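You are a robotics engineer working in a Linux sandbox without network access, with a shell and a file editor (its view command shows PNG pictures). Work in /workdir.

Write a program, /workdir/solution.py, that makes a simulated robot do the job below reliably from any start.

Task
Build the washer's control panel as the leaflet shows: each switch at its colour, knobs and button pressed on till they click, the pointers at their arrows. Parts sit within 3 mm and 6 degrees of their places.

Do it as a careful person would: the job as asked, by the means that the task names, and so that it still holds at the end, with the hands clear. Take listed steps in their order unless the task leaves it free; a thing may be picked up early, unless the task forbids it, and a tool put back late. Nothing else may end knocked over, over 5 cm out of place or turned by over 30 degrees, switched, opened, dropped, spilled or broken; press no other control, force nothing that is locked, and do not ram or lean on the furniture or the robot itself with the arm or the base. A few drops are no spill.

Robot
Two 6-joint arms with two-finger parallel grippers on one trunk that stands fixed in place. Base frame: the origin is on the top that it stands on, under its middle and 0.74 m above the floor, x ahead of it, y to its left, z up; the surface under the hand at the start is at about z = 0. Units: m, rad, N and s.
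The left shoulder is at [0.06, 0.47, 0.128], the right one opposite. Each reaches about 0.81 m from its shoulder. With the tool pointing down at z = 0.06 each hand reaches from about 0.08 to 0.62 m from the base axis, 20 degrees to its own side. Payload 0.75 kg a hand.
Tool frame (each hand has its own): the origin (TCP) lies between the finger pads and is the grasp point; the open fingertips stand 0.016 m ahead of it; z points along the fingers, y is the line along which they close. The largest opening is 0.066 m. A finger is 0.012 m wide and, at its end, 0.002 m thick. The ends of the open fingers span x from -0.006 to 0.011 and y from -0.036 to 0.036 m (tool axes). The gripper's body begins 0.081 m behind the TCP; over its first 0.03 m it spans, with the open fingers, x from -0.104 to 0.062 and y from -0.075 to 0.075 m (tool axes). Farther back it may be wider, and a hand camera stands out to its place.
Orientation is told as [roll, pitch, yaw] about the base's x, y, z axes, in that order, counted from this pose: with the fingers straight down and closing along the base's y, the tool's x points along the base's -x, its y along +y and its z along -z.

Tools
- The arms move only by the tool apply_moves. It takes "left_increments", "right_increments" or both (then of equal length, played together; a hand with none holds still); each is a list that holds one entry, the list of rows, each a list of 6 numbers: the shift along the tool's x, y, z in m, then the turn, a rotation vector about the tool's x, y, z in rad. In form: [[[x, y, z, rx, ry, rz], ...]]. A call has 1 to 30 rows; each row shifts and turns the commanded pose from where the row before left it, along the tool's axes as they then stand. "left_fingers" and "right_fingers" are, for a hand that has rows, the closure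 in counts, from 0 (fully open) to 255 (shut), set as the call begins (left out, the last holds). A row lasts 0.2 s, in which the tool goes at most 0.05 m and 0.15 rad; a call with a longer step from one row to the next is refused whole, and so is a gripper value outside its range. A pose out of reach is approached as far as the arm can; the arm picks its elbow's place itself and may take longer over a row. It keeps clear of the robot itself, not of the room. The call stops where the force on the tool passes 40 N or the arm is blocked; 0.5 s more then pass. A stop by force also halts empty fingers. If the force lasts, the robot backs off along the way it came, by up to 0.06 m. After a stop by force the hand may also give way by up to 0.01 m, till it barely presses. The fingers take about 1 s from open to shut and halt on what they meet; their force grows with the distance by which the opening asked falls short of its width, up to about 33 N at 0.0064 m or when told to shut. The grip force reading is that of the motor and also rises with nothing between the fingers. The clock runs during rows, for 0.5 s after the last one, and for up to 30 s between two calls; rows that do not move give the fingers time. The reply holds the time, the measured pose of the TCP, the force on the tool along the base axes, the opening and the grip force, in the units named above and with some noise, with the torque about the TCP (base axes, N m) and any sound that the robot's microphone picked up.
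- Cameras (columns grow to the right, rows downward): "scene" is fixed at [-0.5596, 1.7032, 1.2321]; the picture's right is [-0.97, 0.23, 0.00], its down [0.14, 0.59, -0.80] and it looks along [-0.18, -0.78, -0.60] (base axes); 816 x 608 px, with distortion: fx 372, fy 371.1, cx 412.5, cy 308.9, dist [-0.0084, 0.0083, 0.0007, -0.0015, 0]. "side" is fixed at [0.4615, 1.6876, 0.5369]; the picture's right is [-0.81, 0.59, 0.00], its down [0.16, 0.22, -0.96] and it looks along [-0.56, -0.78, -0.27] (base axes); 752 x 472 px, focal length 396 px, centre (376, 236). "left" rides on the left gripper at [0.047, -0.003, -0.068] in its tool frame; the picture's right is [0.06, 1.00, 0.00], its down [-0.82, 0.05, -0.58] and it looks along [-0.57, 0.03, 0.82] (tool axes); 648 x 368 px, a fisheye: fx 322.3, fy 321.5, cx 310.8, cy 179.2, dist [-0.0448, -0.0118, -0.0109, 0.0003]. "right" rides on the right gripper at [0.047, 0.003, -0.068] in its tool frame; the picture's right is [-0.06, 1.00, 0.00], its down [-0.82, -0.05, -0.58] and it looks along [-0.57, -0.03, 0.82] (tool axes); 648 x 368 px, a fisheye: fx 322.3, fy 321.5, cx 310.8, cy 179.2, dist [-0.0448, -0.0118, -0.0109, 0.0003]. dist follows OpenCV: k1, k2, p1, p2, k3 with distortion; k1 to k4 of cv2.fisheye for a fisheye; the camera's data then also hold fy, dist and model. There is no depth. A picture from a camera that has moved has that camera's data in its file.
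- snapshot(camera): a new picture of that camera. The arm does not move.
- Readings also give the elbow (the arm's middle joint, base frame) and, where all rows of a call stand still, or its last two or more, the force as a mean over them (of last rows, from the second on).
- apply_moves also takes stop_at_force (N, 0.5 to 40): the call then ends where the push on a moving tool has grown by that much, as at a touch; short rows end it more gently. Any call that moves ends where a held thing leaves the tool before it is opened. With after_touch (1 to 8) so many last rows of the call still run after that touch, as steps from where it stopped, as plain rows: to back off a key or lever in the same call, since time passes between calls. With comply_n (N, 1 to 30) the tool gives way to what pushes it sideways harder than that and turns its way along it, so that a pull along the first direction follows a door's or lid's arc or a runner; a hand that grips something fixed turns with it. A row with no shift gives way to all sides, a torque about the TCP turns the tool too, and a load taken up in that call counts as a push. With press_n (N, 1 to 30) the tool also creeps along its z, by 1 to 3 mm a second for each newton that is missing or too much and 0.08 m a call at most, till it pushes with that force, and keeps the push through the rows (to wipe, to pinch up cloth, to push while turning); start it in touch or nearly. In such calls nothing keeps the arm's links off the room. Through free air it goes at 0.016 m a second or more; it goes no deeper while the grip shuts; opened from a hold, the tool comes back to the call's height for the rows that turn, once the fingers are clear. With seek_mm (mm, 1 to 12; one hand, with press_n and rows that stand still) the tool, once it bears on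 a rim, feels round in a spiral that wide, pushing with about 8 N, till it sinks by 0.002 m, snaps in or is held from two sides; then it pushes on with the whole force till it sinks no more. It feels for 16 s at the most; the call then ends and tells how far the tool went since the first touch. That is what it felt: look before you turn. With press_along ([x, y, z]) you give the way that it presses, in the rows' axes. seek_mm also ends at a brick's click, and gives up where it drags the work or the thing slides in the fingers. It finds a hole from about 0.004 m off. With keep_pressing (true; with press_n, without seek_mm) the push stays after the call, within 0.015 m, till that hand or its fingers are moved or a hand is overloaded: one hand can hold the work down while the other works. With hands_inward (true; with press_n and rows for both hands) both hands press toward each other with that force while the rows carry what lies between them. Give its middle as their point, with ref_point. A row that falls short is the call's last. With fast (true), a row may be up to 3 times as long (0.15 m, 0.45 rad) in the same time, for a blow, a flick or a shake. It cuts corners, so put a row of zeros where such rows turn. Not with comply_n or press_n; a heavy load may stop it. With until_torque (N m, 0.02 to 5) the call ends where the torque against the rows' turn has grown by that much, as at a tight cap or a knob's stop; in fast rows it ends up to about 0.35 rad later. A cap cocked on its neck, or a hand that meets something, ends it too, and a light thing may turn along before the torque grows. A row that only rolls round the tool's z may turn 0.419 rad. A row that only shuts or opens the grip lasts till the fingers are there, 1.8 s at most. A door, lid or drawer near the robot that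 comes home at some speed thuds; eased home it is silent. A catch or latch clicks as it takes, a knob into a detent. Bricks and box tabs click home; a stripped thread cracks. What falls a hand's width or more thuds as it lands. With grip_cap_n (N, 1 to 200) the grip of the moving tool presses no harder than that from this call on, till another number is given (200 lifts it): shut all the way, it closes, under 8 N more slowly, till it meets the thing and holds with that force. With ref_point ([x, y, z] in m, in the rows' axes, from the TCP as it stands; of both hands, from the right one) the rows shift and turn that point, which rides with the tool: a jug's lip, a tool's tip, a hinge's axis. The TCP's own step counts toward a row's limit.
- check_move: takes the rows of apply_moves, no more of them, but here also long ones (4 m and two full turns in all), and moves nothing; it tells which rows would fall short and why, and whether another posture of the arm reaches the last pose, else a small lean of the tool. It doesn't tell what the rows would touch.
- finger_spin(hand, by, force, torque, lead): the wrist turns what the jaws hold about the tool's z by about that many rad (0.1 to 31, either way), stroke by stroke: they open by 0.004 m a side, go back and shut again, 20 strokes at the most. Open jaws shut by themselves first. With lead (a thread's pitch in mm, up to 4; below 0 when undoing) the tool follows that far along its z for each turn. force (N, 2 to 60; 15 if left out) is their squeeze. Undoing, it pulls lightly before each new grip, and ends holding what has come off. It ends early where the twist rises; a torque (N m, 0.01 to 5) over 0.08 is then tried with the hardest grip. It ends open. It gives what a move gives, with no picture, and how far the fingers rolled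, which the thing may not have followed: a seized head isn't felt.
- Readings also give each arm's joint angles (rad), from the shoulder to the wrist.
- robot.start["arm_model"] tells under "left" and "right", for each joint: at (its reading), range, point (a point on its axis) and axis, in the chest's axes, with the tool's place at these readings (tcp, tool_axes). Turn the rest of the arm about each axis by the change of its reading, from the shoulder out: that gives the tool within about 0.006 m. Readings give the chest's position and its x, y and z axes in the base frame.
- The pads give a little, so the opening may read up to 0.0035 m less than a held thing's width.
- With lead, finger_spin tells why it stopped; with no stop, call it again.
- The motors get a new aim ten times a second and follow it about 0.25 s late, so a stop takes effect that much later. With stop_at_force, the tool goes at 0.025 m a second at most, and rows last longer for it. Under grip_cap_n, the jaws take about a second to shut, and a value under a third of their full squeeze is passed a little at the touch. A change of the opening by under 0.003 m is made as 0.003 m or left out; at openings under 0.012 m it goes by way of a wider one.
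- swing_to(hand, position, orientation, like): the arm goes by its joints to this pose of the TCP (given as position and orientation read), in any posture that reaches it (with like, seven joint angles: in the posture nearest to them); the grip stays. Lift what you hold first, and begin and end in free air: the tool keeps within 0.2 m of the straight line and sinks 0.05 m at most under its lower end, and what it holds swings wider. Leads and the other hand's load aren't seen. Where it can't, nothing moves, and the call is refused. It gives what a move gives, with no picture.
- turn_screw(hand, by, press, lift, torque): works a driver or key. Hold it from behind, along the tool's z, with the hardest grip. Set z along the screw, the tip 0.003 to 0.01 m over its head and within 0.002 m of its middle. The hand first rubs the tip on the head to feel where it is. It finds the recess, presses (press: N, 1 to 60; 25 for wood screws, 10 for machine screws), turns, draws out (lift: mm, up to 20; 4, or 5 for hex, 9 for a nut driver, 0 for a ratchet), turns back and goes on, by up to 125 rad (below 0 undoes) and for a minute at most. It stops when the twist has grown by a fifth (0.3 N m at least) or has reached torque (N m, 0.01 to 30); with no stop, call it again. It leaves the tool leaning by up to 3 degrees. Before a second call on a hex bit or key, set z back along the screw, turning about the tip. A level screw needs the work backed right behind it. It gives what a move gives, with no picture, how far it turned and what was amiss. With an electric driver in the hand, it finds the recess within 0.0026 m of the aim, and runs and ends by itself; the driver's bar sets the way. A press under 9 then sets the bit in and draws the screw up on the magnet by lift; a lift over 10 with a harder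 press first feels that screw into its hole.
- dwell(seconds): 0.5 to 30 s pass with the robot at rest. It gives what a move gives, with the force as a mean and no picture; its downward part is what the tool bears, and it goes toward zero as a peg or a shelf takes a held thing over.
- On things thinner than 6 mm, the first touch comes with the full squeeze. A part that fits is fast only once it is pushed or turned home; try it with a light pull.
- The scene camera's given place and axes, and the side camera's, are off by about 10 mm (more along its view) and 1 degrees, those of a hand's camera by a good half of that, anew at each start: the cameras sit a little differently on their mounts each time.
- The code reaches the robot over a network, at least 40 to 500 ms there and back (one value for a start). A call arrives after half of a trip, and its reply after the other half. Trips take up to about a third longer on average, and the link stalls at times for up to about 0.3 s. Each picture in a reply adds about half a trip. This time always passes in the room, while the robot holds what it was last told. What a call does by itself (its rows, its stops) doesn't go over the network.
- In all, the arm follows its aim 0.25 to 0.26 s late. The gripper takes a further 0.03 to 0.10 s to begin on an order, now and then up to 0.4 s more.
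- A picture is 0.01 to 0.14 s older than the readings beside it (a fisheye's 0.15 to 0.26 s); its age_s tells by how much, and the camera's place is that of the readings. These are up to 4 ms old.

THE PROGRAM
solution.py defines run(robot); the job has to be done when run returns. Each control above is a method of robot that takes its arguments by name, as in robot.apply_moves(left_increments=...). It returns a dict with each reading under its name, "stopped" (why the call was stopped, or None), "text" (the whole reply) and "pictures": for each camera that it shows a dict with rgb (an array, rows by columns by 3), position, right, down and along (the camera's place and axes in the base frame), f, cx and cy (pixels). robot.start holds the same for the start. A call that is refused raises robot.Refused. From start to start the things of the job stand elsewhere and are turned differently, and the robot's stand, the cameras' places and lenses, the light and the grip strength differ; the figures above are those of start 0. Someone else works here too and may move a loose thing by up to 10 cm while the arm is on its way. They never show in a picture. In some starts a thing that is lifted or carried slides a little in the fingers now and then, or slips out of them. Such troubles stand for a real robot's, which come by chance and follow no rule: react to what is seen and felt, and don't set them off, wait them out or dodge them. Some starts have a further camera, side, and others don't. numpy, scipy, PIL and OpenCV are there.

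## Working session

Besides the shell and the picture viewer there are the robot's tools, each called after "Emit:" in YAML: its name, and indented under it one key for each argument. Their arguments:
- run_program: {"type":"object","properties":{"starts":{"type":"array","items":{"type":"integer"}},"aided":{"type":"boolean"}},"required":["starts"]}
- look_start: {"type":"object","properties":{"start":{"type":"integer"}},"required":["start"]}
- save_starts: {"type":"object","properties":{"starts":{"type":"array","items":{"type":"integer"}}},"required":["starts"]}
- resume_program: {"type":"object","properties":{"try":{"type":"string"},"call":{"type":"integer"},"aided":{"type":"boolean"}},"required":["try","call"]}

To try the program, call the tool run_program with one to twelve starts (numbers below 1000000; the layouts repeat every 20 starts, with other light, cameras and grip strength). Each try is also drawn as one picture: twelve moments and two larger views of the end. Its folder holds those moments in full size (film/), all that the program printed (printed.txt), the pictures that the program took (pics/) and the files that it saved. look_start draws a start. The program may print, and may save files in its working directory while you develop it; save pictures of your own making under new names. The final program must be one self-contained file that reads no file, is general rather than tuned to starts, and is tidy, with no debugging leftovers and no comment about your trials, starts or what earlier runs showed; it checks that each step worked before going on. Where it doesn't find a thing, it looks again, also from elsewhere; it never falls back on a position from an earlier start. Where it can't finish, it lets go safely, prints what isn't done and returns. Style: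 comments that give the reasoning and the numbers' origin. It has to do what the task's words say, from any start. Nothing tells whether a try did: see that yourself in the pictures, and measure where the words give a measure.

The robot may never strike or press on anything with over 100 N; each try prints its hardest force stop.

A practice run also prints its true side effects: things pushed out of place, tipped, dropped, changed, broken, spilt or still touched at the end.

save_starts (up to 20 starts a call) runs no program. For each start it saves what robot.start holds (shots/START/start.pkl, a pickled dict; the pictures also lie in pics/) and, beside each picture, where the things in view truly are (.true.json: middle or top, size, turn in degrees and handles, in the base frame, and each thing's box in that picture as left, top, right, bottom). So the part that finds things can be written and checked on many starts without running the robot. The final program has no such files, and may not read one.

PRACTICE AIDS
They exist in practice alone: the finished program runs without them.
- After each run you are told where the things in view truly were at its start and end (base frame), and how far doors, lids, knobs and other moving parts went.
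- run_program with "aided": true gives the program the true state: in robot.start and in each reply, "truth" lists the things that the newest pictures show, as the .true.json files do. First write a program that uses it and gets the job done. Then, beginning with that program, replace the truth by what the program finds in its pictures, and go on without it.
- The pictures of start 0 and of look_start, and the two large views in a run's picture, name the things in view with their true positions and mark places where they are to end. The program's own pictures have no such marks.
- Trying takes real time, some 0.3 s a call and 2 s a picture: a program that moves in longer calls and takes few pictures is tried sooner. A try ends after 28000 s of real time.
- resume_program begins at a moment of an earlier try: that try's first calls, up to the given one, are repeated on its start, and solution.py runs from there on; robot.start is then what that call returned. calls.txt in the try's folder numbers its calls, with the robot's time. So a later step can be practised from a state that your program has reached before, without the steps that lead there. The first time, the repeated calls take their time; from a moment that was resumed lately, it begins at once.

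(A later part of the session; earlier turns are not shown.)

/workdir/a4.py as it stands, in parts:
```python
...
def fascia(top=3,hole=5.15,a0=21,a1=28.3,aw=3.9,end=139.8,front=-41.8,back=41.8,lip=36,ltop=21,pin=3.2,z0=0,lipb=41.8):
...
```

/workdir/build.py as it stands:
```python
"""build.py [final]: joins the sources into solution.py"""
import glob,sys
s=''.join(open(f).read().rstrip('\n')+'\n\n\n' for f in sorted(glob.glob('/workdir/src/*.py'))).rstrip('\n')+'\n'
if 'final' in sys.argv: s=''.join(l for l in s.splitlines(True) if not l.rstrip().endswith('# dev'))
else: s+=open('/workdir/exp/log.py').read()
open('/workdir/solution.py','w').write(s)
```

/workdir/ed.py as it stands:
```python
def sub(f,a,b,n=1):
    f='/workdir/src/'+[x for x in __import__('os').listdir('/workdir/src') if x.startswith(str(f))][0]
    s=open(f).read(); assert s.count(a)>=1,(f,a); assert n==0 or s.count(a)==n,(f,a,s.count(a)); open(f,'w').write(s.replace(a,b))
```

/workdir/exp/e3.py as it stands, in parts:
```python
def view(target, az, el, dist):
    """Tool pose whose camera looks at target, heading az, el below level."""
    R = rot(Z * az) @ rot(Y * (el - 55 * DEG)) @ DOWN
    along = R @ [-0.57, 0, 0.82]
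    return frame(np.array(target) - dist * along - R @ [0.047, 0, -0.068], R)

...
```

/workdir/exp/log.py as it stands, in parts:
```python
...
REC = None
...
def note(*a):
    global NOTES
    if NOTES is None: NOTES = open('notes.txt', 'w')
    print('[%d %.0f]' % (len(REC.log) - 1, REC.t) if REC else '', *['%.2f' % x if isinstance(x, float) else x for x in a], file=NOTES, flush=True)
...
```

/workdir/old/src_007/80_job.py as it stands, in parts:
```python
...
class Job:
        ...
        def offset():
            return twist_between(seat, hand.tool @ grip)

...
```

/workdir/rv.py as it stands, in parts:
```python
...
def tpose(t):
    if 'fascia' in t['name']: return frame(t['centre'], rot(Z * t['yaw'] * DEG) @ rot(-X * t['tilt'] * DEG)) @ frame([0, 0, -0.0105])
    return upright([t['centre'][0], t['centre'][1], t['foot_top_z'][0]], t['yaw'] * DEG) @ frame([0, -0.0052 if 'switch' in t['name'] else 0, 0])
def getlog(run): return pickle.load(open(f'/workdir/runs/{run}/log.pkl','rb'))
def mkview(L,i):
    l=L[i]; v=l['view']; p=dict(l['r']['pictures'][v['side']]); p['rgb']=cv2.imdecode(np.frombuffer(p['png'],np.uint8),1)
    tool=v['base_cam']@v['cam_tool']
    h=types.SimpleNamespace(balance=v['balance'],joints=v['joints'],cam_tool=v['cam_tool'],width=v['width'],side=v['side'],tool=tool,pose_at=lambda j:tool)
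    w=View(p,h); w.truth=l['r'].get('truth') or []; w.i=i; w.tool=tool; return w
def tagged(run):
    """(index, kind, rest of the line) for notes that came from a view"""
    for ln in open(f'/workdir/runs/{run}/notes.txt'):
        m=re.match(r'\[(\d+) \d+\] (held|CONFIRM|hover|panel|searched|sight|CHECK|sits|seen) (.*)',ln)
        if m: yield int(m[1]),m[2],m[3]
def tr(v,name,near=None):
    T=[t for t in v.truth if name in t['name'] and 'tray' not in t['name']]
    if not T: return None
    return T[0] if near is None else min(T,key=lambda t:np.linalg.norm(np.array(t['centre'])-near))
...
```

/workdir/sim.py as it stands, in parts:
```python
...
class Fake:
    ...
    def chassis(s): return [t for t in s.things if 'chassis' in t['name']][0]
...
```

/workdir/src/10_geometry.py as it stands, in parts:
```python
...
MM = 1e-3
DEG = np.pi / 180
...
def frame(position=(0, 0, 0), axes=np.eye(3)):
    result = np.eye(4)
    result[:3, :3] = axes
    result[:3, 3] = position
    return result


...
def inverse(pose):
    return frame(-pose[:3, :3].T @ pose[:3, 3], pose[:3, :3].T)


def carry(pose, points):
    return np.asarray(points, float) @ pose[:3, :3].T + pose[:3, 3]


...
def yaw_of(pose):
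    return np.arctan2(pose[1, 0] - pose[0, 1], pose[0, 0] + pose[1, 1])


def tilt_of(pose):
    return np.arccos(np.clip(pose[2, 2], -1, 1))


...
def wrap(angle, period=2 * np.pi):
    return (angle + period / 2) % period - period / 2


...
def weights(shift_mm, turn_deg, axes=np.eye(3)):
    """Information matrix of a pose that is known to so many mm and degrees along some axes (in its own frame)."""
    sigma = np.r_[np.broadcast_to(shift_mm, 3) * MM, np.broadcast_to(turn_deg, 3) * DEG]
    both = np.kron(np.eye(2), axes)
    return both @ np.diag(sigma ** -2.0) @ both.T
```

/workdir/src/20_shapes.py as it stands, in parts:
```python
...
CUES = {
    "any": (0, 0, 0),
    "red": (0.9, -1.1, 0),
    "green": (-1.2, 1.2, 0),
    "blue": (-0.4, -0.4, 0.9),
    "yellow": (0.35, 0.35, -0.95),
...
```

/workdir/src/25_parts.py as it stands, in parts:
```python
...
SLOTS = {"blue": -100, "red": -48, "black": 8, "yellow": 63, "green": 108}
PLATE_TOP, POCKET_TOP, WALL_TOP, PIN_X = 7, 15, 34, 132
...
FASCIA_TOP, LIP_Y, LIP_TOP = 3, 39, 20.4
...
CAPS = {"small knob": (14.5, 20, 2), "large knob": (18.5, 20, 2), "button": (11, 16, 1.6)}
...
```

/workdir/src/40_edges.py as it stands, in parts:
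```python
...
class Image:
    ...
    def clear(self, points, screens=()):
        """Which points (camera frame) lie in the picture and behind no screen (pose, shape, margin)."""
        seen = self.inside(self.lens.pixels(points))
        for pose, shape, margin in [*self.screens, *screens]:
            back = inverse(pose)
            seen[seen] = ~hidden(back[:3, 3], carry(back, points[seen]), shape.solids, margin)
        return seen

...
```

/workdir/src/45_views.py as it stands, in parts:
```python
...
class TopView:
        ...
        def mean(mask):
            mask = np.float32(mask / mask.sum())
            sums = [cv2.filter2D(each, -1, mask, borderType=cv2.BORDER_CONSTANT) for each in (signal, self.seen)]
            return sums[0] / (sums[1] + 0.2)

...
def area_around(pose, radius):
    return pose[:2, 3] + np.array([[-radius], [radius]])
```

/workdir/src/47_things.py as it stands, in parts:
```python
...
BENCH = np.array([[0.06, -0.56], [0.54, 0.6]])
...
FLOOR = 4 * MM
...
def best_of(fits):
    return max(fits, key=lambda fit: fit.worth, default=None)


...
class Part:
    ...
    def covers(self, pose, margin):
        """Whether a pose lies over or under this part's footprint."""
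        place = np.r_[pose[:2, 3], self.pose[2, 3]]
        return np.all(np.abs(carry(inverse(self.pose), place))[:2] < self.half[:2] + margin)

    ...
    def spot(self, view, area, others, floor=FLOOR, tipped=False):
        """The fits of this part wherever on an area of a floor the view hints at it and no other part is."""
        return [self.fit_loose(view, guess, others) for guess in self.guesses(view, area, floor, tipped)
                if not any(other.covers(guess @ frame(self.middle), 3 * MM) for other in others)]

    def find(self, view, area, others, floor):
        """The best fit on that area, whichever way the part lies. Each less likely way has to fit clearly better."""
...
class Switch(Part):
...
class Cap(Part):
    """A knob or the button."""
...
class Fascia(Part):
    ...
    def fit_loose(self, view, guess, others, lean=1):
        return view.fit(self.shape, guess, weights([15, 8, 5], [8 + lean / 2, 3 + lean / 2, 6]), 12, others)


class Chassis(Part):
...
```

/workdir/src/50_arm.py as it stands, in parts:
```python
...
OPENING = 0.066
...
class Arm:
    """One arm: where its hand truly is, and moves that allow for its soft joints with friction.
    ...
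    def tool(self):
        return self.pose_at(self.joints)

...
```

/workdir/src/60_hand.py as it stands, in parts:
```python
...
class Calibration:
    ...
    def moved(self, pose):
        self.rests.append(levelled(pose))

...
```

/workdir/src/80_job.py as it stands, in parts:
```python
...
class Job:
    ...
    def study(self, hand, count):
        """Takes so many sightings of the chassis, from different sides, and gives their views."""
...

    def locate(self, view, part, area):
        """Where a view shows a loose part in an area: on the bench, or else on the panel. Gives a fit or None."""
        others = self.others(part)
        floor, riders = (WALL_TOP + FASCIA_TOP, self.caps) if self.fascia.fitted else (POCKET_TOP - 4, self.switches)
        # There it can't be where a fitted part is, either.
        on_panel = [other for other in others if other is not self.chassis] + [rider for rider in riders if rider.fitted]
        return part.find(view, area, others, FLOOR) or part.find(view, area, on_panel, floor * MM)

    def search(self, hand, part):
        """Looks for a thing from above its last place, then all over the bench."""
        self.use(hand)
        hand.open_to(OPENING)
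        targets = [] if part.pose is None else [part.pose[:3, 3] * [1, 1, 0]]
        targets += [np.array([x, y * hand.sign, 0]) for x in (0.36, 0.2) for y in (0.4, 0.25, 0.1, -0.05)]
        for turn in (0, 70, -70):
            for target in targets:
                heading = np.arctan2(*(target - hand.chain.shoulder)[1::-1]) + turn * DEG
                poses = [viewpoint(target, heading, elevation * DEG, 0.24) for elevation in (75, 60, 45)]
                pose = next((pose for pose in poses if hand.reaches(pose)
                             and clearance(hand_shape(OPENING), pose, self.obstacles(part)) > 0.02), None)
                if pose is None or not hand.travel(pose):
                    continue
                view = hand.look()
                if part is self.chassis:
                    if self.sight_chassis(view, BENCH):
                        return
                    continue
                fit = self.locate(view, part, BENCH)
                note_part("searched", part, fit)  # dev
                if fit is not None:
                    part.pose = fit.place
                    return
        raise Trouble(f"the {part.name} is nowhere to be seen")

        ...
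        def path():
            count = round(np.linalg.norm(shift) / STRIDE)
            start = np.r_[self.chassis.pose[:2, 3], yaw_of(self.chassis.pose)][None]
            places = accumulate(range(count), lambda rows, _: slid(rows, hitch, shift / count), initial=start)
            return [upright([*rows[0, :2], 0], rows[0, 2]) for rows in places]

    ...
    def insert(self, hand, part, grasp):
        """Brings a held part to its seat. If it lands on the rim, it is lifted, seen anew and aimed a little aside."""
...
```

```bash
cd /workdir && sed -n '/grasp fascia/,$p' /tmp/sim14/notes.txt | cut -c1-170 | head -70; sleep 45; cat /tmp/s3.txt | tail -5
```

```text
[271 486] grasp fascia cost/tilt/gap/rolls/stretch 2.59 [17.  17.2] 17.85 [0.2 1.1] [271.  542.2]
[276 495] panel chassis w0.71 n282 [277  28   0] 173 err [ 0.5 -0.4  0.1 -0.1 -0.1  0. ] tilt0
[276 495] grasp fascia cost/tilt/gap/rolls/stretch 2.59 [17.  17.1] 17.85 [0.2 1.1] [271.  542.2]
[281 503] hover fascia w0.84 n183 [ 280 -333   16] 162 err [-1.3 -2.1  2.3 -9.3 -0.4 -0. ] tilt0
[287 514]   at grasp [ 0.  0. -0. -0. -0. -0.]
[288 516]   closed 5.30 [ 0.  0. -0. -0. -0. -0.]
[294 529] held fascia w0.84 n79 [278  28  63] 173 err [-0.1 -0.9 -0.6 -0.3 -0.2 -0. ] tilt0 [-0.2 -0.3 -1.  -0.2 -0.  -0. ]
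[296 532]   z 22.93 [-0.  0. -0.  0.  0.  0.] [-0.1 -0.8  0. ] 5.30 
[297 534]   z 19.93 [ 0.  0. -0.  0. -0. -0.] [-0.1 -0.8  0. ] 5.30 
[298 535]   z 16.93 [ 0.  0. -0.  0. -0. -0.] [-0.1 -0.8  0. ] 5.30 
[299 537]   z 14.21 [-0.  0. -0.  0. -0. -0.] [-0.1 -0.8  0. ] 5.30 
[300 539]   z 12.57 [-0.  0. -0.  0. -0. -0.] [-0.1 -0.8  0. ] 5.30 
[301 540]   z 11.59 [-0.  0. -0.  0. -0. -0.] [-0.1 -0.8  0. ] 5.30 
[302 542]   z 9.59 [-0.  0. -0.  0. -0. -0.] [-0.1 -0.8  0. ] 5.30 
[303 543]   z 7.59 [-0.  0. -0.  0. -0. -0.] [-0.1 -0.8  0. ] 5.30 
[304 545]   z 5.59 [-0.  0. -0.  0. -0. -0.] [-0.1 -0.8  0. ] 5.30 
[305 547]   z 3.59 [-0.  0. -0.  0. -0. -0.] [-0.1 -0.8  0. ] 5.30 
[306 548]   z 1.59 [-0.  0. -0.  0. -0. -0.] [-0.1 -0.8  0. ] 5.30 
[307 550]   z -0.41 [-0.  0. -0.  0. -0. -0.] [-0.1 -0.8  0. ] 5.30 
[308 551]   z -2.41 [ 0.  -0.   1.8  0.  -0.   0. ] [-0.1 -0.8  0. ] 5.30 
[309 553]   z -4.41 [ 0.  -0.   3.8  0.  -0.   0. ] [-0.1 -0.8  0. ] 5.30 
[315 562] CONFIRM fascia w0.74 n147 [276  26  36] 174 err [ 1.   0.4  2.1  0.3 -0.7  0.4] tilt0 [ 1.   1.2  2.   0.4 -0.6  0.4]
[315 562] TROUBLE fascia it doesn't sit in its place
[323 575] sight right 0.30 84.01
[326 580] sight right 0.21 108.05
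[330 588] sight right 0.19 80.49
[334 594] sight right 0.30 72.57
[337 598] sight right 0.24 58.90
[339 601] sight right 0.30 56.73
[342 605] sight right 0.23 68.26
[344 608] sight right 0.24 10.06
[346 611] sight right 0.67 7.74
[348 613] sight right 0.32 71.04
[350 615] sight right 0.18 72.25
[352 618] sight right 0.75 9.46
[354 621] sight right 0.28 71.44
[356 623] sight right 0.28 86.73
[360 632] sight right 0.23 101.91
[362 636] sight right 0.00 0.00
[364 638] sight right 0.10 27.15
[366 641] sight right 0.29 67.15
[368 643] sight right 0.28 68.79
[370 645] sight right 0.10 38.51
[374 657] sight right 0.24 111.23
[376 661] sight right 0.09 5.77
[378 663] sight right 0.50 34.63
[380 665] sight right 0.20 33.14
[382 668] sight right 0.42 70.35
[384 670] sight right 0.23 96.14
[387 679] real 97.30 cpu 98.95
The panel is built.
3 time 1007.1999999999955 pictures 66 cpu 107.892441143
```

```bash
cd /workdir && grep "CONFIRM fascia" runs/008*/notes.txt | cut -c10-170; grep -h "CONFIRM .* switch" runs/008*/notes.txt | python3 -c "
import sys,re,numpy as np
V=np.array([np.array(re.findall(r'\[([^\]]*)\]',l)[-1].split(),float) for l in sys.stdin]); np.set_printoptions(precision=1,suppress=True)
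print(len(V)); print(np.percentile(V,[0,1,50,99,100],axis=0))"
```

```text
start122/notes.txt:[400 738] CONFIRM fascia w0.82 n203 [234 -45  34] 26 err [ 0.8  0.9 -0.6  0.1 -0.1  0.8] tilt0 [ 0.3 -0.   0.3  0.1 -0.1 -0. ]
start122/notes.txt:[668 1166] CONFIRM fascia w0.91 n279 [234 -44  34] 26 err [ 0.8  1.7 -0.1 -0.1 -0.2 -0.2] tilt0 [ 0.2  0.2  0.4 -0.1 -0.2  0. ]
start125/notes.txt:[338 637] CONFIRM fascia w0.75 n193 [267  33  35] 166 err [-7.7 -2.4  0.1  0.  -0.   0.1] tilt0 [ 0.4  0.7  0.8  0.  -0.1  0.3]
start125/notes.txt:[581 1027] CONFIRM fascia w0.57 n152 [267  34  35] 166 err [-7.3 -1.4  0.8  0.2  0.3 -0.2] tilt0 [-0.2  0.4  1.5  0.2  0.3 -0. ]
start125/notes.txt:[581 1027] CONFIRM fascia w0.71 n205 [271  36  30] 166 err [-10.3  -4.4  -4.8  -3.    0.2  -0.1] tilt0 [-3.3 -2.3 -4.7 -3.   0.1 -0.1]
start125/notes.txt:[581 1027] CONFIRM fascia w0.58 n202 [267  35  34] 166 err [-7.  -2.5 -0.6  0.3  0.1 -0.2] tilt0 [-0.   0.2 -0.3  0.4  0.1 -0.2]
start127/notes.txt:[373 766] CONFIRM fascia w0.70 n172 [257   8  33] -167 err [ 1.5 -3.4 -1.1 -0.  -0.1 -0. ] tilt0 [ 0.  -0.1 -0.  -0.  -0.1 -0.1]
start127/notes.txt:[682 1319] CONFIRM fascia w0.89 n259 [257   9  34] -167 err [ 1.2 -2.8 -0.6  0.3  0.2  0.3] tilt0 [-0.3 -0.5  0.1  0.3  0.2  0.1]
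start128/notes.txt:[335 637] CONFIRM fascia w0.77 n183 [288  -9  34] 178 err [ 2.2 -2.1 -0.6 -0.2  0.2  0.7] tilt0 [ 0.3  0.1  0.1 -0.2  0.1 -0.1]
start128/notes.txt:[647 1141] CONFIRM fascia w0.69 n230 [288  -8  34] 178 err [ 2.  -1.8 -0.1  0.2 -0.  -0.2] tilt0 [ 0.  -0.1  0.4  0.2 -0.   0.1]
start130/notes.txt:[367 686] CONFIRM fascia w0.85 n166 [234  -5  35] 22 err [ 0.7  1.2  0.1 -0.1 -0.1  0.5] tilt0 [ 0.7  1.   0.7 -0.1 -0.   0.2]
start130/notes.txt:[705 1233] CONFIRM fascia w0.90 n270 [233  -5  34] 22 err [-0.1  1.5 -0.6  0.  -0.1  0.2] tilt0 [-0.1  0.9  0.1  0.  -0.1 -0.1]
start131/notes.txt:[367 676] CONFIRM fascia w0.83 n151 [252 -25  34] 10 err [-0.7  1.3 -0.3  0.2 -0.2  0.6] tilt0 [-0.2  0.1  0.5  0.1 -0.2  0. ]
start131/notes.txt:[660 1133] CONFIRM fascia w0.91 n255 [252 -23  34] 9 err [-1.3  1.8 -0.8 -0.7 -0.1  0.4] tilt0 [ 0.2  0.6 -0.  -0.7 -0.1  0. ]
start132/notes.txt:[342 623] CONFIRM fascia w0.82 n164 [322 -13  35] -1 err [ 2.7  4.4  0.3 -0.5  0.   0.6] tilt0 [ 0.6  0.9  0.8 -0.5 -0.1 -0.1]
start132/notes.txt:[712 1232] CONFIRM fascia w0.88 n229 [321 -11  33] -2 err [ 1.1  4.6 -1.1 -0.6  0.1  0.4] tilt0 [-0.   1.3 -0.4 -0.6  0.1 -0. ]
start133/notes.txt:[395 703] CONFIRM fascia w0.74 n175 [256   2  34] 11 err [ 4.7 -1.5 -0.1  0.5  0.2  0.3] tilt0 [-0.  -0.5  0.   0.5  0.1 -0.1]
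start133/notes.txt:[645 1109] CONFIRM fascia w0.93 n251 [255   3  34] 11 err [ 3.5 -0.2 -0.4 -0.6 -0.2  0.1] tilt0 [-0.2  0.7  0.3 -0.6 -0.2 -0.1]
start134/notes.txt:[357 668] CONFIRM fascia w0.73 n185 [261  68  35] 167 err [-0.4 -1.   0.1 -0.2 -0.2  0.6] tilt0 [-0.7 -0.3  0.5 -0.2 -0.   0.2]
start137/notes.txt:[408 843] CONFIRM fascia w0.90 n215 [271 -23  35] -1 err [-2.7  1.   0.1  0.2 -0.2 -0.8] tilt0 [-0.2  0.8  0.4  0.2 -0.1  0. ]
start137/notes.txt:[809 1591] CONFIRM fascia w0.93 n231 [271 -22  34] -1 err [-3.2  1.9 -0.5 -1.  -0.2 -0.1] tilt0 [-0.2  0.9 -0.1 -1.  -0.2 -0.2]
start138/notes.txt:[383 822] CONFIRM fascia w0.90 n171 [247  34  34] 120 err [ 1.9  0.4 -0.2  0.   0.1  1.1] tilt0 [ 0.6 -0.2  0.4  0.   0.1  0. ]
start138/notes.txt:[663 1371] CONFIRM fascia w0.60 n211 [247  34  34] 120 err [ 2.7  0.7 -0.7 -0.1 -0.   0.4] tilt0 [-0.1 -0.6 -0.1 -0.1 -0.   0.2]
start139/notes.txt:[404 754] CONFIRM fascia w0.72 n154 [230  22  33] 31 err [ 6.4 -4.6 -1.2 -0.  -0.2  0.1] tilt0 [ 0.1  0.3  0.   0.1 -0.2  0.2]
start139/notes.txt:[739 1310] CONFIRM fascia w0.90 n281 [228  23  34] 31 err [ 5.1 -3.  -1.  -0.2 -0.3 -0.1] tilt0 [ 0.1  0.9 -0.3 -0.2 -0.3  0. ]
126
[[-1.1 -1.4 -3.5 -2.2 -2.7 -1.3]
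 [-1.  -1.  -1.9 -1.8 -1.4 -1. ]
 [-0.   0.  -0.  -0.1  0.1 -0.1]
 [ 1.   0.8  2.5  1.8  1.6  1.4]
 [ 1.5  0.8  3.3  2.   1.8  1.8]]
```

```bash
cd /workdir && cat > /tmp/edit4.py <<'E'
import sys; sys.path.insert(0,'/workdir')
from ed import sub
sub(80,'''        self.calibration.moved(self.chassis.pose)
        self.study(hand, 1)
        if not part.fitted:
            self.search(hand, part)
''','''        if not part.fitted:
            self.search(hand, part)
        if not self.chassis_hidden():
            self.calibration.moved(self.chassis.pose)
            self.study(hand, 1)
''')
sub(80,'if part is self.fascia and not self.chassis.covers(part.pose, 0):','if part is self.fascia and not self.chassis_hidden():')
sub(80,'''    def survey(self):
''','''    def chassis_hidden(self):
        """Whether the fascia lies loose across the chassis."""
        return (self.fascia.pose is not None and not self.fascia.fitted
                and any(self.chassis.covers(self.fascia.pose @ frame(x * X), 0.04) for x in (-0.1, 0, 0.1)))

    def survey(self):
''')
sub(80,'''    # Caught on the rim, a part stands at least 8 mm too high; on a high switch, the fascia does by 2 mm or more.
    height = 2 * MM if isinstance(part, Fascia) else 5 * MM
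    return np.hypot(*offset[:2]) < 2.5 * MM and ends[:, 2].max() < height and turn < 6 * DEG''','''    # Caught on a rim or a pin, it would stand 8 mm too high there.
    return np.hypot(*offset[:2]) < 2.5 * MM and ends[:, 2].max() < 4.5 * MM and turn < 6 * DEG''')
E
python3 /tmp/edit4.py; python3 build.py; cat b4.py; cat rv.py; cat lib.py | head -40
```

```text
"""re-runs find() on the hover views of some runs"""
from rv import *
import collections
def mk(name):
    if 'switch' in name: return Switch(name.split()[0])
    if 'fascia' in name: return Fascia()
    return Cap(name,'blue')
S=collections.defaultdict(list); t0=time.process_time(); n=0
for d in sorted(sum([glob.glob(f'runs/{p}*') for p in sys.argv[1].split(',')],[])):
    run=d.split('/')[1]; L=getlog(run); seen=set()
    for i,k,r in tagged(run):
        if k!='hover': continue
        m=re.match(r'(.*?) w([\d.]+) n\d+ \[(.*?)\] (-?\d+)',r)
        if not m or len(sys.argv)>2 and sys.argv[2] not in m[1]: continue
        name=m[1]; pos=np.array(m[3].split(),float)*MM; key=(name,tuple((pos/0.02).round()))
        if key in seen: continue
        seen.add(key); v=mkview(L,i); t=tr(v,name,pos)
        if t is None or np.linalg.norm(np.array(t['centre'])[:2]-pos[:2])>0.03: continue
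        part=mk(name); part.pose=upright([pos[0]+.002,pos[1]-.002,pos[2]],int(m[4])*DEG+.05)
        area=area_around(part.pose,0.03)
        a=best_of(part.spot(v,area,[])); b=best_of(part.spot(v,area,[],True)); f=part.find(v,area,[]); n+=1
        if f is None: print(run,i,name,"NONE",a and a.worth,b and b.worth); continue
        S[name].append((a.worth if a else 0,b.worth if b else 0,f.worth,(f.place[2,3]-tpose(t)[2,3])*1e3))
        if abs(tilt_of(f.place)/DEG-t['tilt'])>5 or f.worth<0.52: print(run,i,name,'upright %.2f tipped %.2f found %.2f'%S[name][-1][:3],'tilt',round(tilt_of(f.place)/DEG),'true',t['tilt'])
for k,v in S.items():
    v=np.array(v); print(k,len(v),'upright min/med',v[:,0].min().round(2),np.median(v[:,0]).round(2),'tipped max/med',v[:,1].max().round(2),np.median(v[:,1]).round(2),'least lead',(v[:,0]-v[:,1]).min().round(2),'z',v[:,3].mean().round(1),v[:,3].std().round(1))
print('s each',(time.process_time()-t0)/n)
from lib import *
import types,re
def note(*a): pass
def tpose(t):
    if 'fascia' in t['name']: return frame(t['centre'], rot(Z * t['yaw'] * DEG) @ rot(-X * t['tilt'] * DEG)) @ frame([0, 0, -0.0105])
    return upright([t['centre'][0], t['centre'][1], t['foot_top_z'][0]], t['yaw'] * DEG) @ frame([0, -0.0052 if 'switch' in t['name'] else 0, 0])
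def getlog(run): return pickle.load(open(f'/workdir/runs/{run}/log.pkl','rb'))
def mkview(L,i):
    l=L[i]; v=l['view']; p=dict(l['r']['pictures'][v['side']]); p['rgb']=cv2.imdecode(np.frombuffer(p['png'],np.uint8),1)
    tool=v['base_cam']@v['cam_tool']
    h=types.SimpleNamespace(balance=v['balance'],joints=v['joints'],cam_tool=v['cam_tool'],width=v['width'],side=v['side'],tool=tool,pose_at=lambda j:tool)
    w=View(p,h); w.truth=l['r'].get('truth') or []; w.i=i; w.tool=tool; return w
def tagged(run):
    """(index, kind, rest of the line) for notes that came from a view"""
    for ln in open(f'/workdir/runs/{run}/notes.txt'):
        m=re.match(r'\[(\d+) \d+\] (held|CONFIRM|hover|panel|searched|sight|CHECK|sits|seen) (.*)',ln)
        if m: yield int(m[1]),m[2],m[3]
def tr(v,name,near=None):
    T=[t for t in v.truth if name in t['name'] and 'tray' not in t['name']]
    if not T: return None
    return T[0] if near is None else min(T,key=lambda t:np.linalg.norm(np.array(t['centre'])-near))
R7=['007_start%d'%s for s in (101,104,107,108,113,115)]
import glob,pickle,json,sys,time
for f in sorted(glob.glob('/workdir/src/*.py')): exec(compile(open(f).read(),f,'exec'))
from ld import load
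from mont import mont
np.set_printoptions(precision=2,suppress=True,linewidth=190)
def camT(p): return frame(p['position'],Rotation.from_matrix(np.array([p['right'],p['down'],p['along']]).T).as_matrix())
def toolT(r,h): return frame(r[h+'_position'],Rotation.from_euler('xyz',r[h+'_orientation']).as_matrix()@np.diag([-1.,1,-1]))
def truthT(t): return upright([t['centre'][0],t['centre'][1],t['foot_top_z'][0]],t['yaw']*DEG)
def tw(t): return np.r_[t[:3]/MM,t[3:]/DEG]
def draw(image,items,s=2,gamma=0.8,crop=None):
    im=cv2.resize((255*(np.clip(image.rgb,0,255)/255)**gamma).astype(np.uint8)[...,::-1],None,fx=s,fy=s,interpolation=cv2.INTER_CUBIC)
    for it in items:
        shape,pose=it[:2]; o=Outline(image,shape,pose,it[2] if len(it)>2 else ())
        if not len(o.points): continue
        off,tr=o.search(2)
        for p,t,d in zip(o.pixels,tr,off):
            cv2.circle(im,tuple((((p+0.5)*s-0.5)*16).round().astype(int)),12,(0,255,0) if t>0 and abs(d)<1 else (255,0,255),-1,cv2.LINE_AA,4)
    if crop is not None: im=im[int(crop[1]*s):int(crop[3]*s),int(crop[0]*s):int(crop[2]*s)]
    return im
def rect(image,Tco,xr,yr,z,res):
    xs=np.arange(xr[0],xr[1],res); ys=np.arange(yr[1],yr[0],-res); A,B=np.meshgrid(xs,ys)
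    uv=image.lens.pixels(carry(Tco,np.stack([A,B,np.full_like(A,z)],-1))).astype(np.float32)
    return np.clip(cv2.remap(image.rgb,uv[...,0],uv[...,1],cv2.INTER_CUBIC),0,255).astype(np.uint8)[...,::-1]
from geo import grid
def wood(rgb):
    a=rgb[::3,::3].reshape(-1,3).astype(float); a=a[a.sum(1)>150]; ch=(a[:,0]-a[:,2])/a.sum(1)
    return np.median(a[ch>np.percentile(ch,50)],0)
def bal(rgb): return np.array([1.12,1,0.81])*140/wood(rgb)
def fingers0(w):
    s=Shape()
    for side in(-1,1):
        def P(x,y,z): return np.array([x,side*(w/MM/2+y),z])
        def line(p,q,out,n):
            t=unit(q-p); eye=np.array([47,0,-68.])-p; eye=unit(eye-t*(eye@t)); o=np.cross(t,eye); o=o*np.sign(o@out)
            s.edge(p,q,eye+0.01*o,-eye+0.01*o,'black',count=n)
        line(P(-1,-.26,16),P(9,-.26,16),Z,10)
        line(P(-.93,0,16),P(-18.3,4.63,-34),-side*Y,30)
        p,q=P(9.26,2.25,16),P(19.44,23.1,-34); line(p,p+0.7*(q-p),X+side*Y+Z,25)
    return s.done()
def fingerbody0(w):
```

```bash
cd /workdir && cat > b6.py <<'E'
"""false finds on the panel: views with the chassis in sight"""
from rv import *
import collections
S=collections.defaultdict(list); t0=time.process_time(); n=0
rng=np.random.default_rng(0)
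for d in sorted(glob.glob('runs/008*'))[int(sys.argv[1])::2]:
    run=d.split('/')[1]; L=getlog(run)
    idx=sorted({i for i,k,r in tagged(run) if k in('sight','CONFIRM')})
    for i in rng.choice(idx,8,replace=False):
        v=mkview(L,i); c=tr(v,'chassis')
        if c is None: continue
        ch=Chassis(); ch.pose=tpose(c); fa=tr(v,'fascia'); fa=fa is not None and fa['centre'][2]>0.04
        on=[t for t in v.truth if ('switch' in t['name'] or 'knob' in t['name'] or 'button' in t['name']) and 'tray' not in t['name']]
        others=[]
        for t in on:
            if fa and 'switch' in t['name']: continue
            p=Switch(t['name'].split()[0]) if 'switch' in t['name'] else Cap([k for k in CAPS if k in t['name']][0],'blue')
            p.pose=tpose(t); others.append(p)
        area=area_around(ch.pose,0.14)
        parts=[Cap(k,'blue') for k in CAPS] if fa else [Switch(c) for c in SLOTS]+[Fascia()]
        for p in parts:
            floor=0.037 if fa else 0.011
            a=best_of(p.spot(v,area,others,floor)); b=best_of(p.spot(v,area,others,floor,True)); f=p.find(v,area,others,floor); n+=1
            S[p.name].append((a.worth if a else 0,b.worth if b else 0))
            if f is not None: print(run,i,p.name,'FOUND %.2f'%f.worth,(inverse(ch.pose)@f.place)[:3,3]*1e3,round(tilt_of(f.place)/DEG),flush=True)
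for k,v in S.items():
    v=np.array(v); print(k,len(v),'upright max/med',v[:,0].max().round(2),np.median(v[:,0]).round(2),'tipped max/med',v[:,1].max().round(2),np.median(v[:,1]).round(2))
print('s each',(time.process_time()-t0)/n)
E
export OMP_NUM_THREADS=1; (timeout 560 python3 b6.py 0 > /tmp/b60.txt 2>&1 &); timeout 560 python3 b6.py 1; sleep 10; cat /tmp/b60.txt
```

```text
008_start125 283 fascia FOUND 0.59 [89.85  0.26  8.29] 7
008_start125 15 fascia FOUND 0.54 [-14.42   0.02   9.21] 8
008_start125 9 fascia FOUND 0.60 [ -1.25 -13.56  25.56] 4
008_start125 96 fascia FOUND 0.50 [  30.15 -129.47   13.66] 27
008_start125 41 fascia FOUND 0.56 [12.18 13.52  6.55] 15
008_start125 12 fascia FOUND 0.69 [-11.66   9.08  -9.82] 21
008_start125 209 fascia FOUND 0.65 [80.4   4.76  5.31] 11
008_start128 177 green switch FOUND 0.58 [ -43.09 -148.09   14.06] 13
008_start128 177 fascia FOUND 0.57 [-25.35   0.46   9.01] 0
008_start128 216 fascia FOUND 0.64 [85.15  0.16  6.88] 9
008_start128 591 small knob FOUND 0.58 [-43.76 -26.88  52.01] 90
008_start128 591 large knob FOUND 0.53 [-45.61 -44.85  56.1 ] 90
008_start128 498 small knob FOUND 0.61 [-47.64 116.19  38.57] 0
008_start128 498 button FOUND 0.68 [-99.63 129.    39.61] 1
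008_start128 41 fascia FOUND 0.74 [ 0.7  -3.24 17.79] 6
008_start128 137 fascia FOUND 0.50 [-18.59  -0.28   8.86] 0
008_start128 250 fascia FOUND 0.58 [-30.19   0.11  11.35] 0
008_start122 15 fascia FOUND 0.52 [-46.02  22.17   3.86] 13
008_start122 9 fascia FOUND 0.58 [12.32  8.42  8.62] 13
008_start122 95 fascia FOUND 0.58 [36.98 10.88  6.86] 13
008_start122 50 fascia FOUND 0.60 [-53.9    0.01   1.77] 14
008_start122 43 fascia FOUND 0.55 [28.54  0.67  3.94] 15
008_start122 12 fascia FOUND 0.59 [27.45 21.71  2.25] 9
008_start122 174 fascia FOUND 0.57 [34.89  3.18  5.97] 7
008_start127 105 fascia FOUND 0.54 [-20.47  -5.67  15.74] 1
008_start127 142 fascia FOUND 0.62 [-20.22  -0.11   5.01] 11
008_start127 320 fascia FOUND 0.63 [-26.82  -0.97   6.11] 11
008_start127 50 fascia FOUND 0.59 [-13.85  -1.84  15.71] 5
```

```bash
cd /workdir && cat > /tmp/edit5.py <<'E'
import sys; sys.path.insert(0,'/workdir')
from ed import sub
s=open('/workdir/src/80_job.py').read()
a=s.index('    def locate('); b=s.index('    def search(')
s=s[:a]+'''    def locate(self, view, part, area):
        """Where a view shows a loose part in an area. Gives a fit or None."""
        others = self.others(part)
        fit = part.find(view, area, others, FLOOR)
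        if fit is not None or part.pose is None or not self.chassis.covers(part.pose, 0.03):
            return fit
        # It was lost over the panel, and may lie on that: anywhere but where a fitted part is.
        floor, riders = (WALL_TOP + FASCIA_TOP, self.caps) if self.fascia.fitted else (POCKET_TOP - 4, self.switches)
        others = [other for other in others if other is not self.chassis] + [rider for rider in riders if rider.fitted]
        fit = part.find(view, area, others, floor * MM)
        return fit if fit is not None and self.chassis.covers(fit.place, 0.02) else None

'''+s[b:]
open('/workdir/src/80_job.py','w').write(s)
sub(47,'''        return view.fit(self.shape, guess, weights([15, 8, 5], [8 + lean / 2, 3 + lean / 2, 6]), 12, others)
''','''        """Any long straight thing fits its outline; only the fascia also has teal arrows."""
        fit = view.fit(self.shape, guess, weights([15, 8, 5], [8 + lean / 2, 3 + lean / 2, 6]), 12, others)
        # Each arrow's middle, and a point beside it.
        points = carry(fit.place, np.array([[(x + aside, 25.4, FASCIA_TOP) for x in SLOTS.values()][:4] for aside in (0, 9)]) * MM)
        colours = view.colours(points)
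        teal = (colours[0] - colours[1]) @ CUES["teal"] / (colours[1].mean(axis=1) + 25)
        fit.teal = teal[view.clear(carry(view.cam_base, points[0]))]  # dev
        return fit
''')
E
python3 /tmp/edit5.py; cat > b7.py <<'E'
"""teal of the fascia's arrows in true and false fits"""
from rv import *
for d in sorted(glob.glob('runs/008*')):
    run=d.split('/')[1]; L=getlog(run); T=list(tagged(run))
    idx=[i for i,l in enumerate(L) if 'view' in l and l['view']['side']=='right'][1:4]+[i for i,k,r in T if k=='hover' and 'fascia' in r]
    for i in idx:
        v=mkview(L,i); t=tr(v,'fascia')
        if t is None: continue
        f=best_of(Fascia().spot(v,BENCH,[]))
        if f is not None and f.worth>0.35: print(run,i,'w%.2f'%f.worth,'off %d'%(1e3*np.linalg.norm((f.place-tpose(t))[:2,3])),'yaw %d'%(wrap(yaw_of(f.place)-yaw_of(tpose(t)))/DEG),'tilt',t['tilt'],f.teal)
E
timeout 500 python3 b7.py
```

```text
008_start122 36 w0.89 off 0 yaw -4 tilt 0 [0.18 0.21 0.18]
008_start122 38 w0.86 off 21 yaw -4 tilt 0 [0.21 0.2  0.17]
008_start122 40 w0.72 off 382 yaw -92 tilt 0 []
008_start122 364 w0.90 off 3 yaw 0 tilt 0 [0.31 0.3 ]
008_start125 37 w0.82 off 20 yaw 5 tilt 2 [0.08]
008_start125 39 w0.79 off 11 yaw 6 tilt 2 [0.17 0.14 0.08 0.07]
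008_start125 41 w0.61 off 341 yaw -82 tilt 2 []
008_start125 302 w0.81 off 7 yaw 0 tilt 2 [0.18 0.23 0.26]
008_start127 38 w0.90 off 15 yaw 4 tilt 7 [0.22 0.23 0.23 0.2 ]
008_start127 40 w0.74 off 27 yaw 4 tilt 7 [0.01 0.01]
008_start127 42 w0.54 off 382 yaw -18 tilt 7 [ 0.37 -0.02  0.65 -0.24]
008_start127 337 w0.88 off 5 yaw 0 tilt 7 [0.32 0.3 ]
008_start128 37 w0.89 off 10 yaw 2 tilt 0 [0.19 0.14]
008_start128 39 w0.88 off 8 yaw 3 tilt 0 [0.19 0.2  0.18 0.11]
008_start128 41 w0.75 off 405 yaw -75 tilt 0 []
008_start128 301 w0.89 off 3 yaw 0 tilt 0 [0.3  0.25]
008_start130 37 w0.86 off 11 yaw -4 tilt 0 [0.14]
008_start130 39 w0.77 off 9 yaw -4 tilt 0 [0.17 0.16 0.16 0.14]
008_start130 41 w0.73 off 388 yaw -105 tilt 0 []
008_start130 332 w0.83 off 1 yaw 0 tilt 0 [0.2  0.24 0.25]
008_start131 37 w0.64 off 11 yaw 177 tilt 0 [ 0.03 -0.  ]
008_start131 39 w0.89 off 7 yaw -2 tilt 0 [0.2  0.2  0.18 0.18]
008_start131 41 w0.89 off 12 yaw -1 tilt 0 [0.02 0.01]
008_start131 332 w0.89 off 1 yaw 0 tilt 0 [0.21 0.27 0.28]
008_start132 39 w0.88 off 18 yaw 0 tilt 0 [0.15 0.17]
008_start132 41 w0.89 off 19 yaw 0 tilt 0 [0.18 0.21 0.19 0.15]
008_start132 43 w0.72 off 353 yaw -86 tilt 0 []
008_start132 307 w0.88 off 5 yaw 0 tilt 0 [0.22 0.25 0.34 0.19]
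008_start133 43 w0.88 off 13 yaw 2 tilt 0 [0.18]
008_start133 45 w0.89 off 5 yaw 2 tilt 0 [0.22 0.23 0.18 0.17]
008_start133 47 w0.79 off 8 yaw 2 tilt 0 [0.02 0.01]
008_start133 313 w0.89 off 3 yaw 0 tilt 0 [0.27 0.31 0.37]
008_start134 39 w0.62 off 7 yaw 1 tilt 9 [0.17 0.18 0.17 0.16]
008_start134 41 w0.88 off 6 yaw 1 tilt 9 [0.19]
008_start134 43 w0.81 off 14 yaw 1 tilt 9 [0.06 0.08]
008_start134 319 w0.86 off 2 yaw 0 tilt 9 [0.22 0.27 0.32]
008_start137 43 w0.91 off 12 yaw 1 tilt 0 [0.21]
008_start137 45 w0.92 off 13 yaw 1 tilt 0 [0.27 0.21 0.21]
008_start137 47 w0.81 off 15 yaw 0 tilt 0 [0.]
008_start137 369 w0.90 off 4 yaw 0 tilt 0 [0.28 0.29]
008_start138 47 w0.66 off 7 yaw 0 tilt 0 [0.22 0.23 0.21 0.21]
008_start138 49 w0.90 off 8 yaw 0 tilt 0 [0.12 0.21]
008_start138 51 w0.79 off 387 yaw 103 tilt 0 []
008_start138 345 w0.85 off 4 yaw 0 tilt 0 [0.22 0.26 0.35]
008_start139 39 w0.69 off 11 yaw 1 tilt 0 [0.05 0.07 0.09]
008_start139 41 w0.78 off 4 yaw 1 tilt 0 [0.09 0.09 0.12 0.15]
008_start139 43 w0.73 off 380 yaw 114 tilt 0 []
008_start139 365 w0.74 off 6 yaw 0 tilt 0 [0.22 0.18]
```

```bash
cd /workdir && cat > /tmp/edit6.py <<'E'
import sys; sys.path.insert(0,'/workdir')
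from ed import sub
sub(47,'''        # Each arrow's middle, and a point beside it.
        points = carry(fit.place, np.array([[(x + aside, 25.4, FASCIA_TOP) for x in SLOTS.values()][:4] for aside in (0, 9)]) * MM)
        colours = view.colours(points)
        teal = (colours[0] - colours[1]) @ CUES["teal"] / (colours[1].mean(axis=1) + 25)
        fit.teal = teal[view.clear(carry(view.cam_base, points[0]))]  # dev
        return fit
''','''        arrows = np.array([(x, 25.4, FASCIA_TOP) for colour, x in SLOTS.items() if colour != "green"]) * MM
        arrows = arrows[view.clear(carry(fit.pose, arrows))]
        on, beside = (view.colours(carry(fit.place, arrows + aside * MM * X)) for aside in (0, 9))
        # An arrow's contrast is 0.05 to 0.35, by how near it is.
        if not len(arrows) or ((on - beside) @ CUES["teal"] / (beside.mean(axis=1) + 25)).min() < 0.03:
            fit.match *= 0.6
        return fit
''')
E
python3 /tmp/edit6.py; cat >> exp/log.py <<'E'


# --- induced drops (practice only) ---
DROPS = 0.0
_rng = None
_send = Arm.send
_take = Job.take_hold
def _take_hold(self, hand, part, grasp):
    global _rng
    if _rng is None: _rng = np.random.default_rng(int(abs(REC.start['left_position'][0]) * 1e6 + abs(REC.start['right_position'][2]) * 1e4))
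    hand.drop_in = None
    _take(self, hand, part, grasp)
    if part is not self.chassis and not getattr(part, 'dropped', False) and _rng.random() < DROPS * (0.5 if part is self.fascia else 1):
        part.dropped = True; hand.drop_in = int(_rng.integers(1, 7)); hand.drop_name = part.name
def _dsend(self, aims, rest=2):
    if getattr(self, 'drop_in', None) and aims and self.closure == 255:
        self.drop_in -= 1
        if self.drop_in == 0:
            k = int(_rng.integers(1, len(aims) + 1))
            _send(self, aims[:k], 0)
            self.closure = int(255 * (1 - (self.width + 0.007) / OPENING)); _send(self, [], 4)
            note('INDUCED DROP', self.drop_name, self.tool[:3, 3] * 1e3); self.closure = 255
            self.aim = self.joints
            return False
    return _send(self, aims, rest)
Job.take_hold = _take_hold; Arm.send = _dsend
_install = Job.install
def _dinstall(self, hand, parts):
    if not DROPS: return _install(self, hand, parts)
    while True:
        try: return _install(self, hand, [p for p in parts if not getattr(p, 'lost', False)])
        except Trouble as t:
            p = next(p for p in parts if not p.fitted and not getattr(p, 'lost', False)); note('GAVE UP', p.name, t); print('GAVE UP', p.name, t)
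            if not isinstance(p, Cap): raise
            p.lost = True; p.pose = None
Job.install = _dinstall
E
python3 build.py; (python3 sim.py 5 > /tmp/s3.txt 2>&1 &) ; python3 sim.py 14 2>&1 | tail -5; sleep 20; cat /tmp/s3.txt | tail -5; grep -h "TROUBLE\|CRASH\|real\|STOPOVER" /tmp/sim14/notes.txt /tmp/sim5/notes.txt | cut -c1-170
```

```text
The panel is built.
14 time 948.7999999999963 pictures 65 cpu 114.064704648
The panel is built.
5 time 995.1999999999956 pictures 65 cpu 116.462015859
[530 949] real 114.40 cpu 114.06
[544 995] real 117.31 cpu 116.46
```

```bash
cd /workdir && sed -i 's/^DROPS = 0.0/DROPS = 0.35/' exp/log.py && python3 build.py && rm -rf old/src_009 && cp -r src old/src_009
```

```text
(no output)
```

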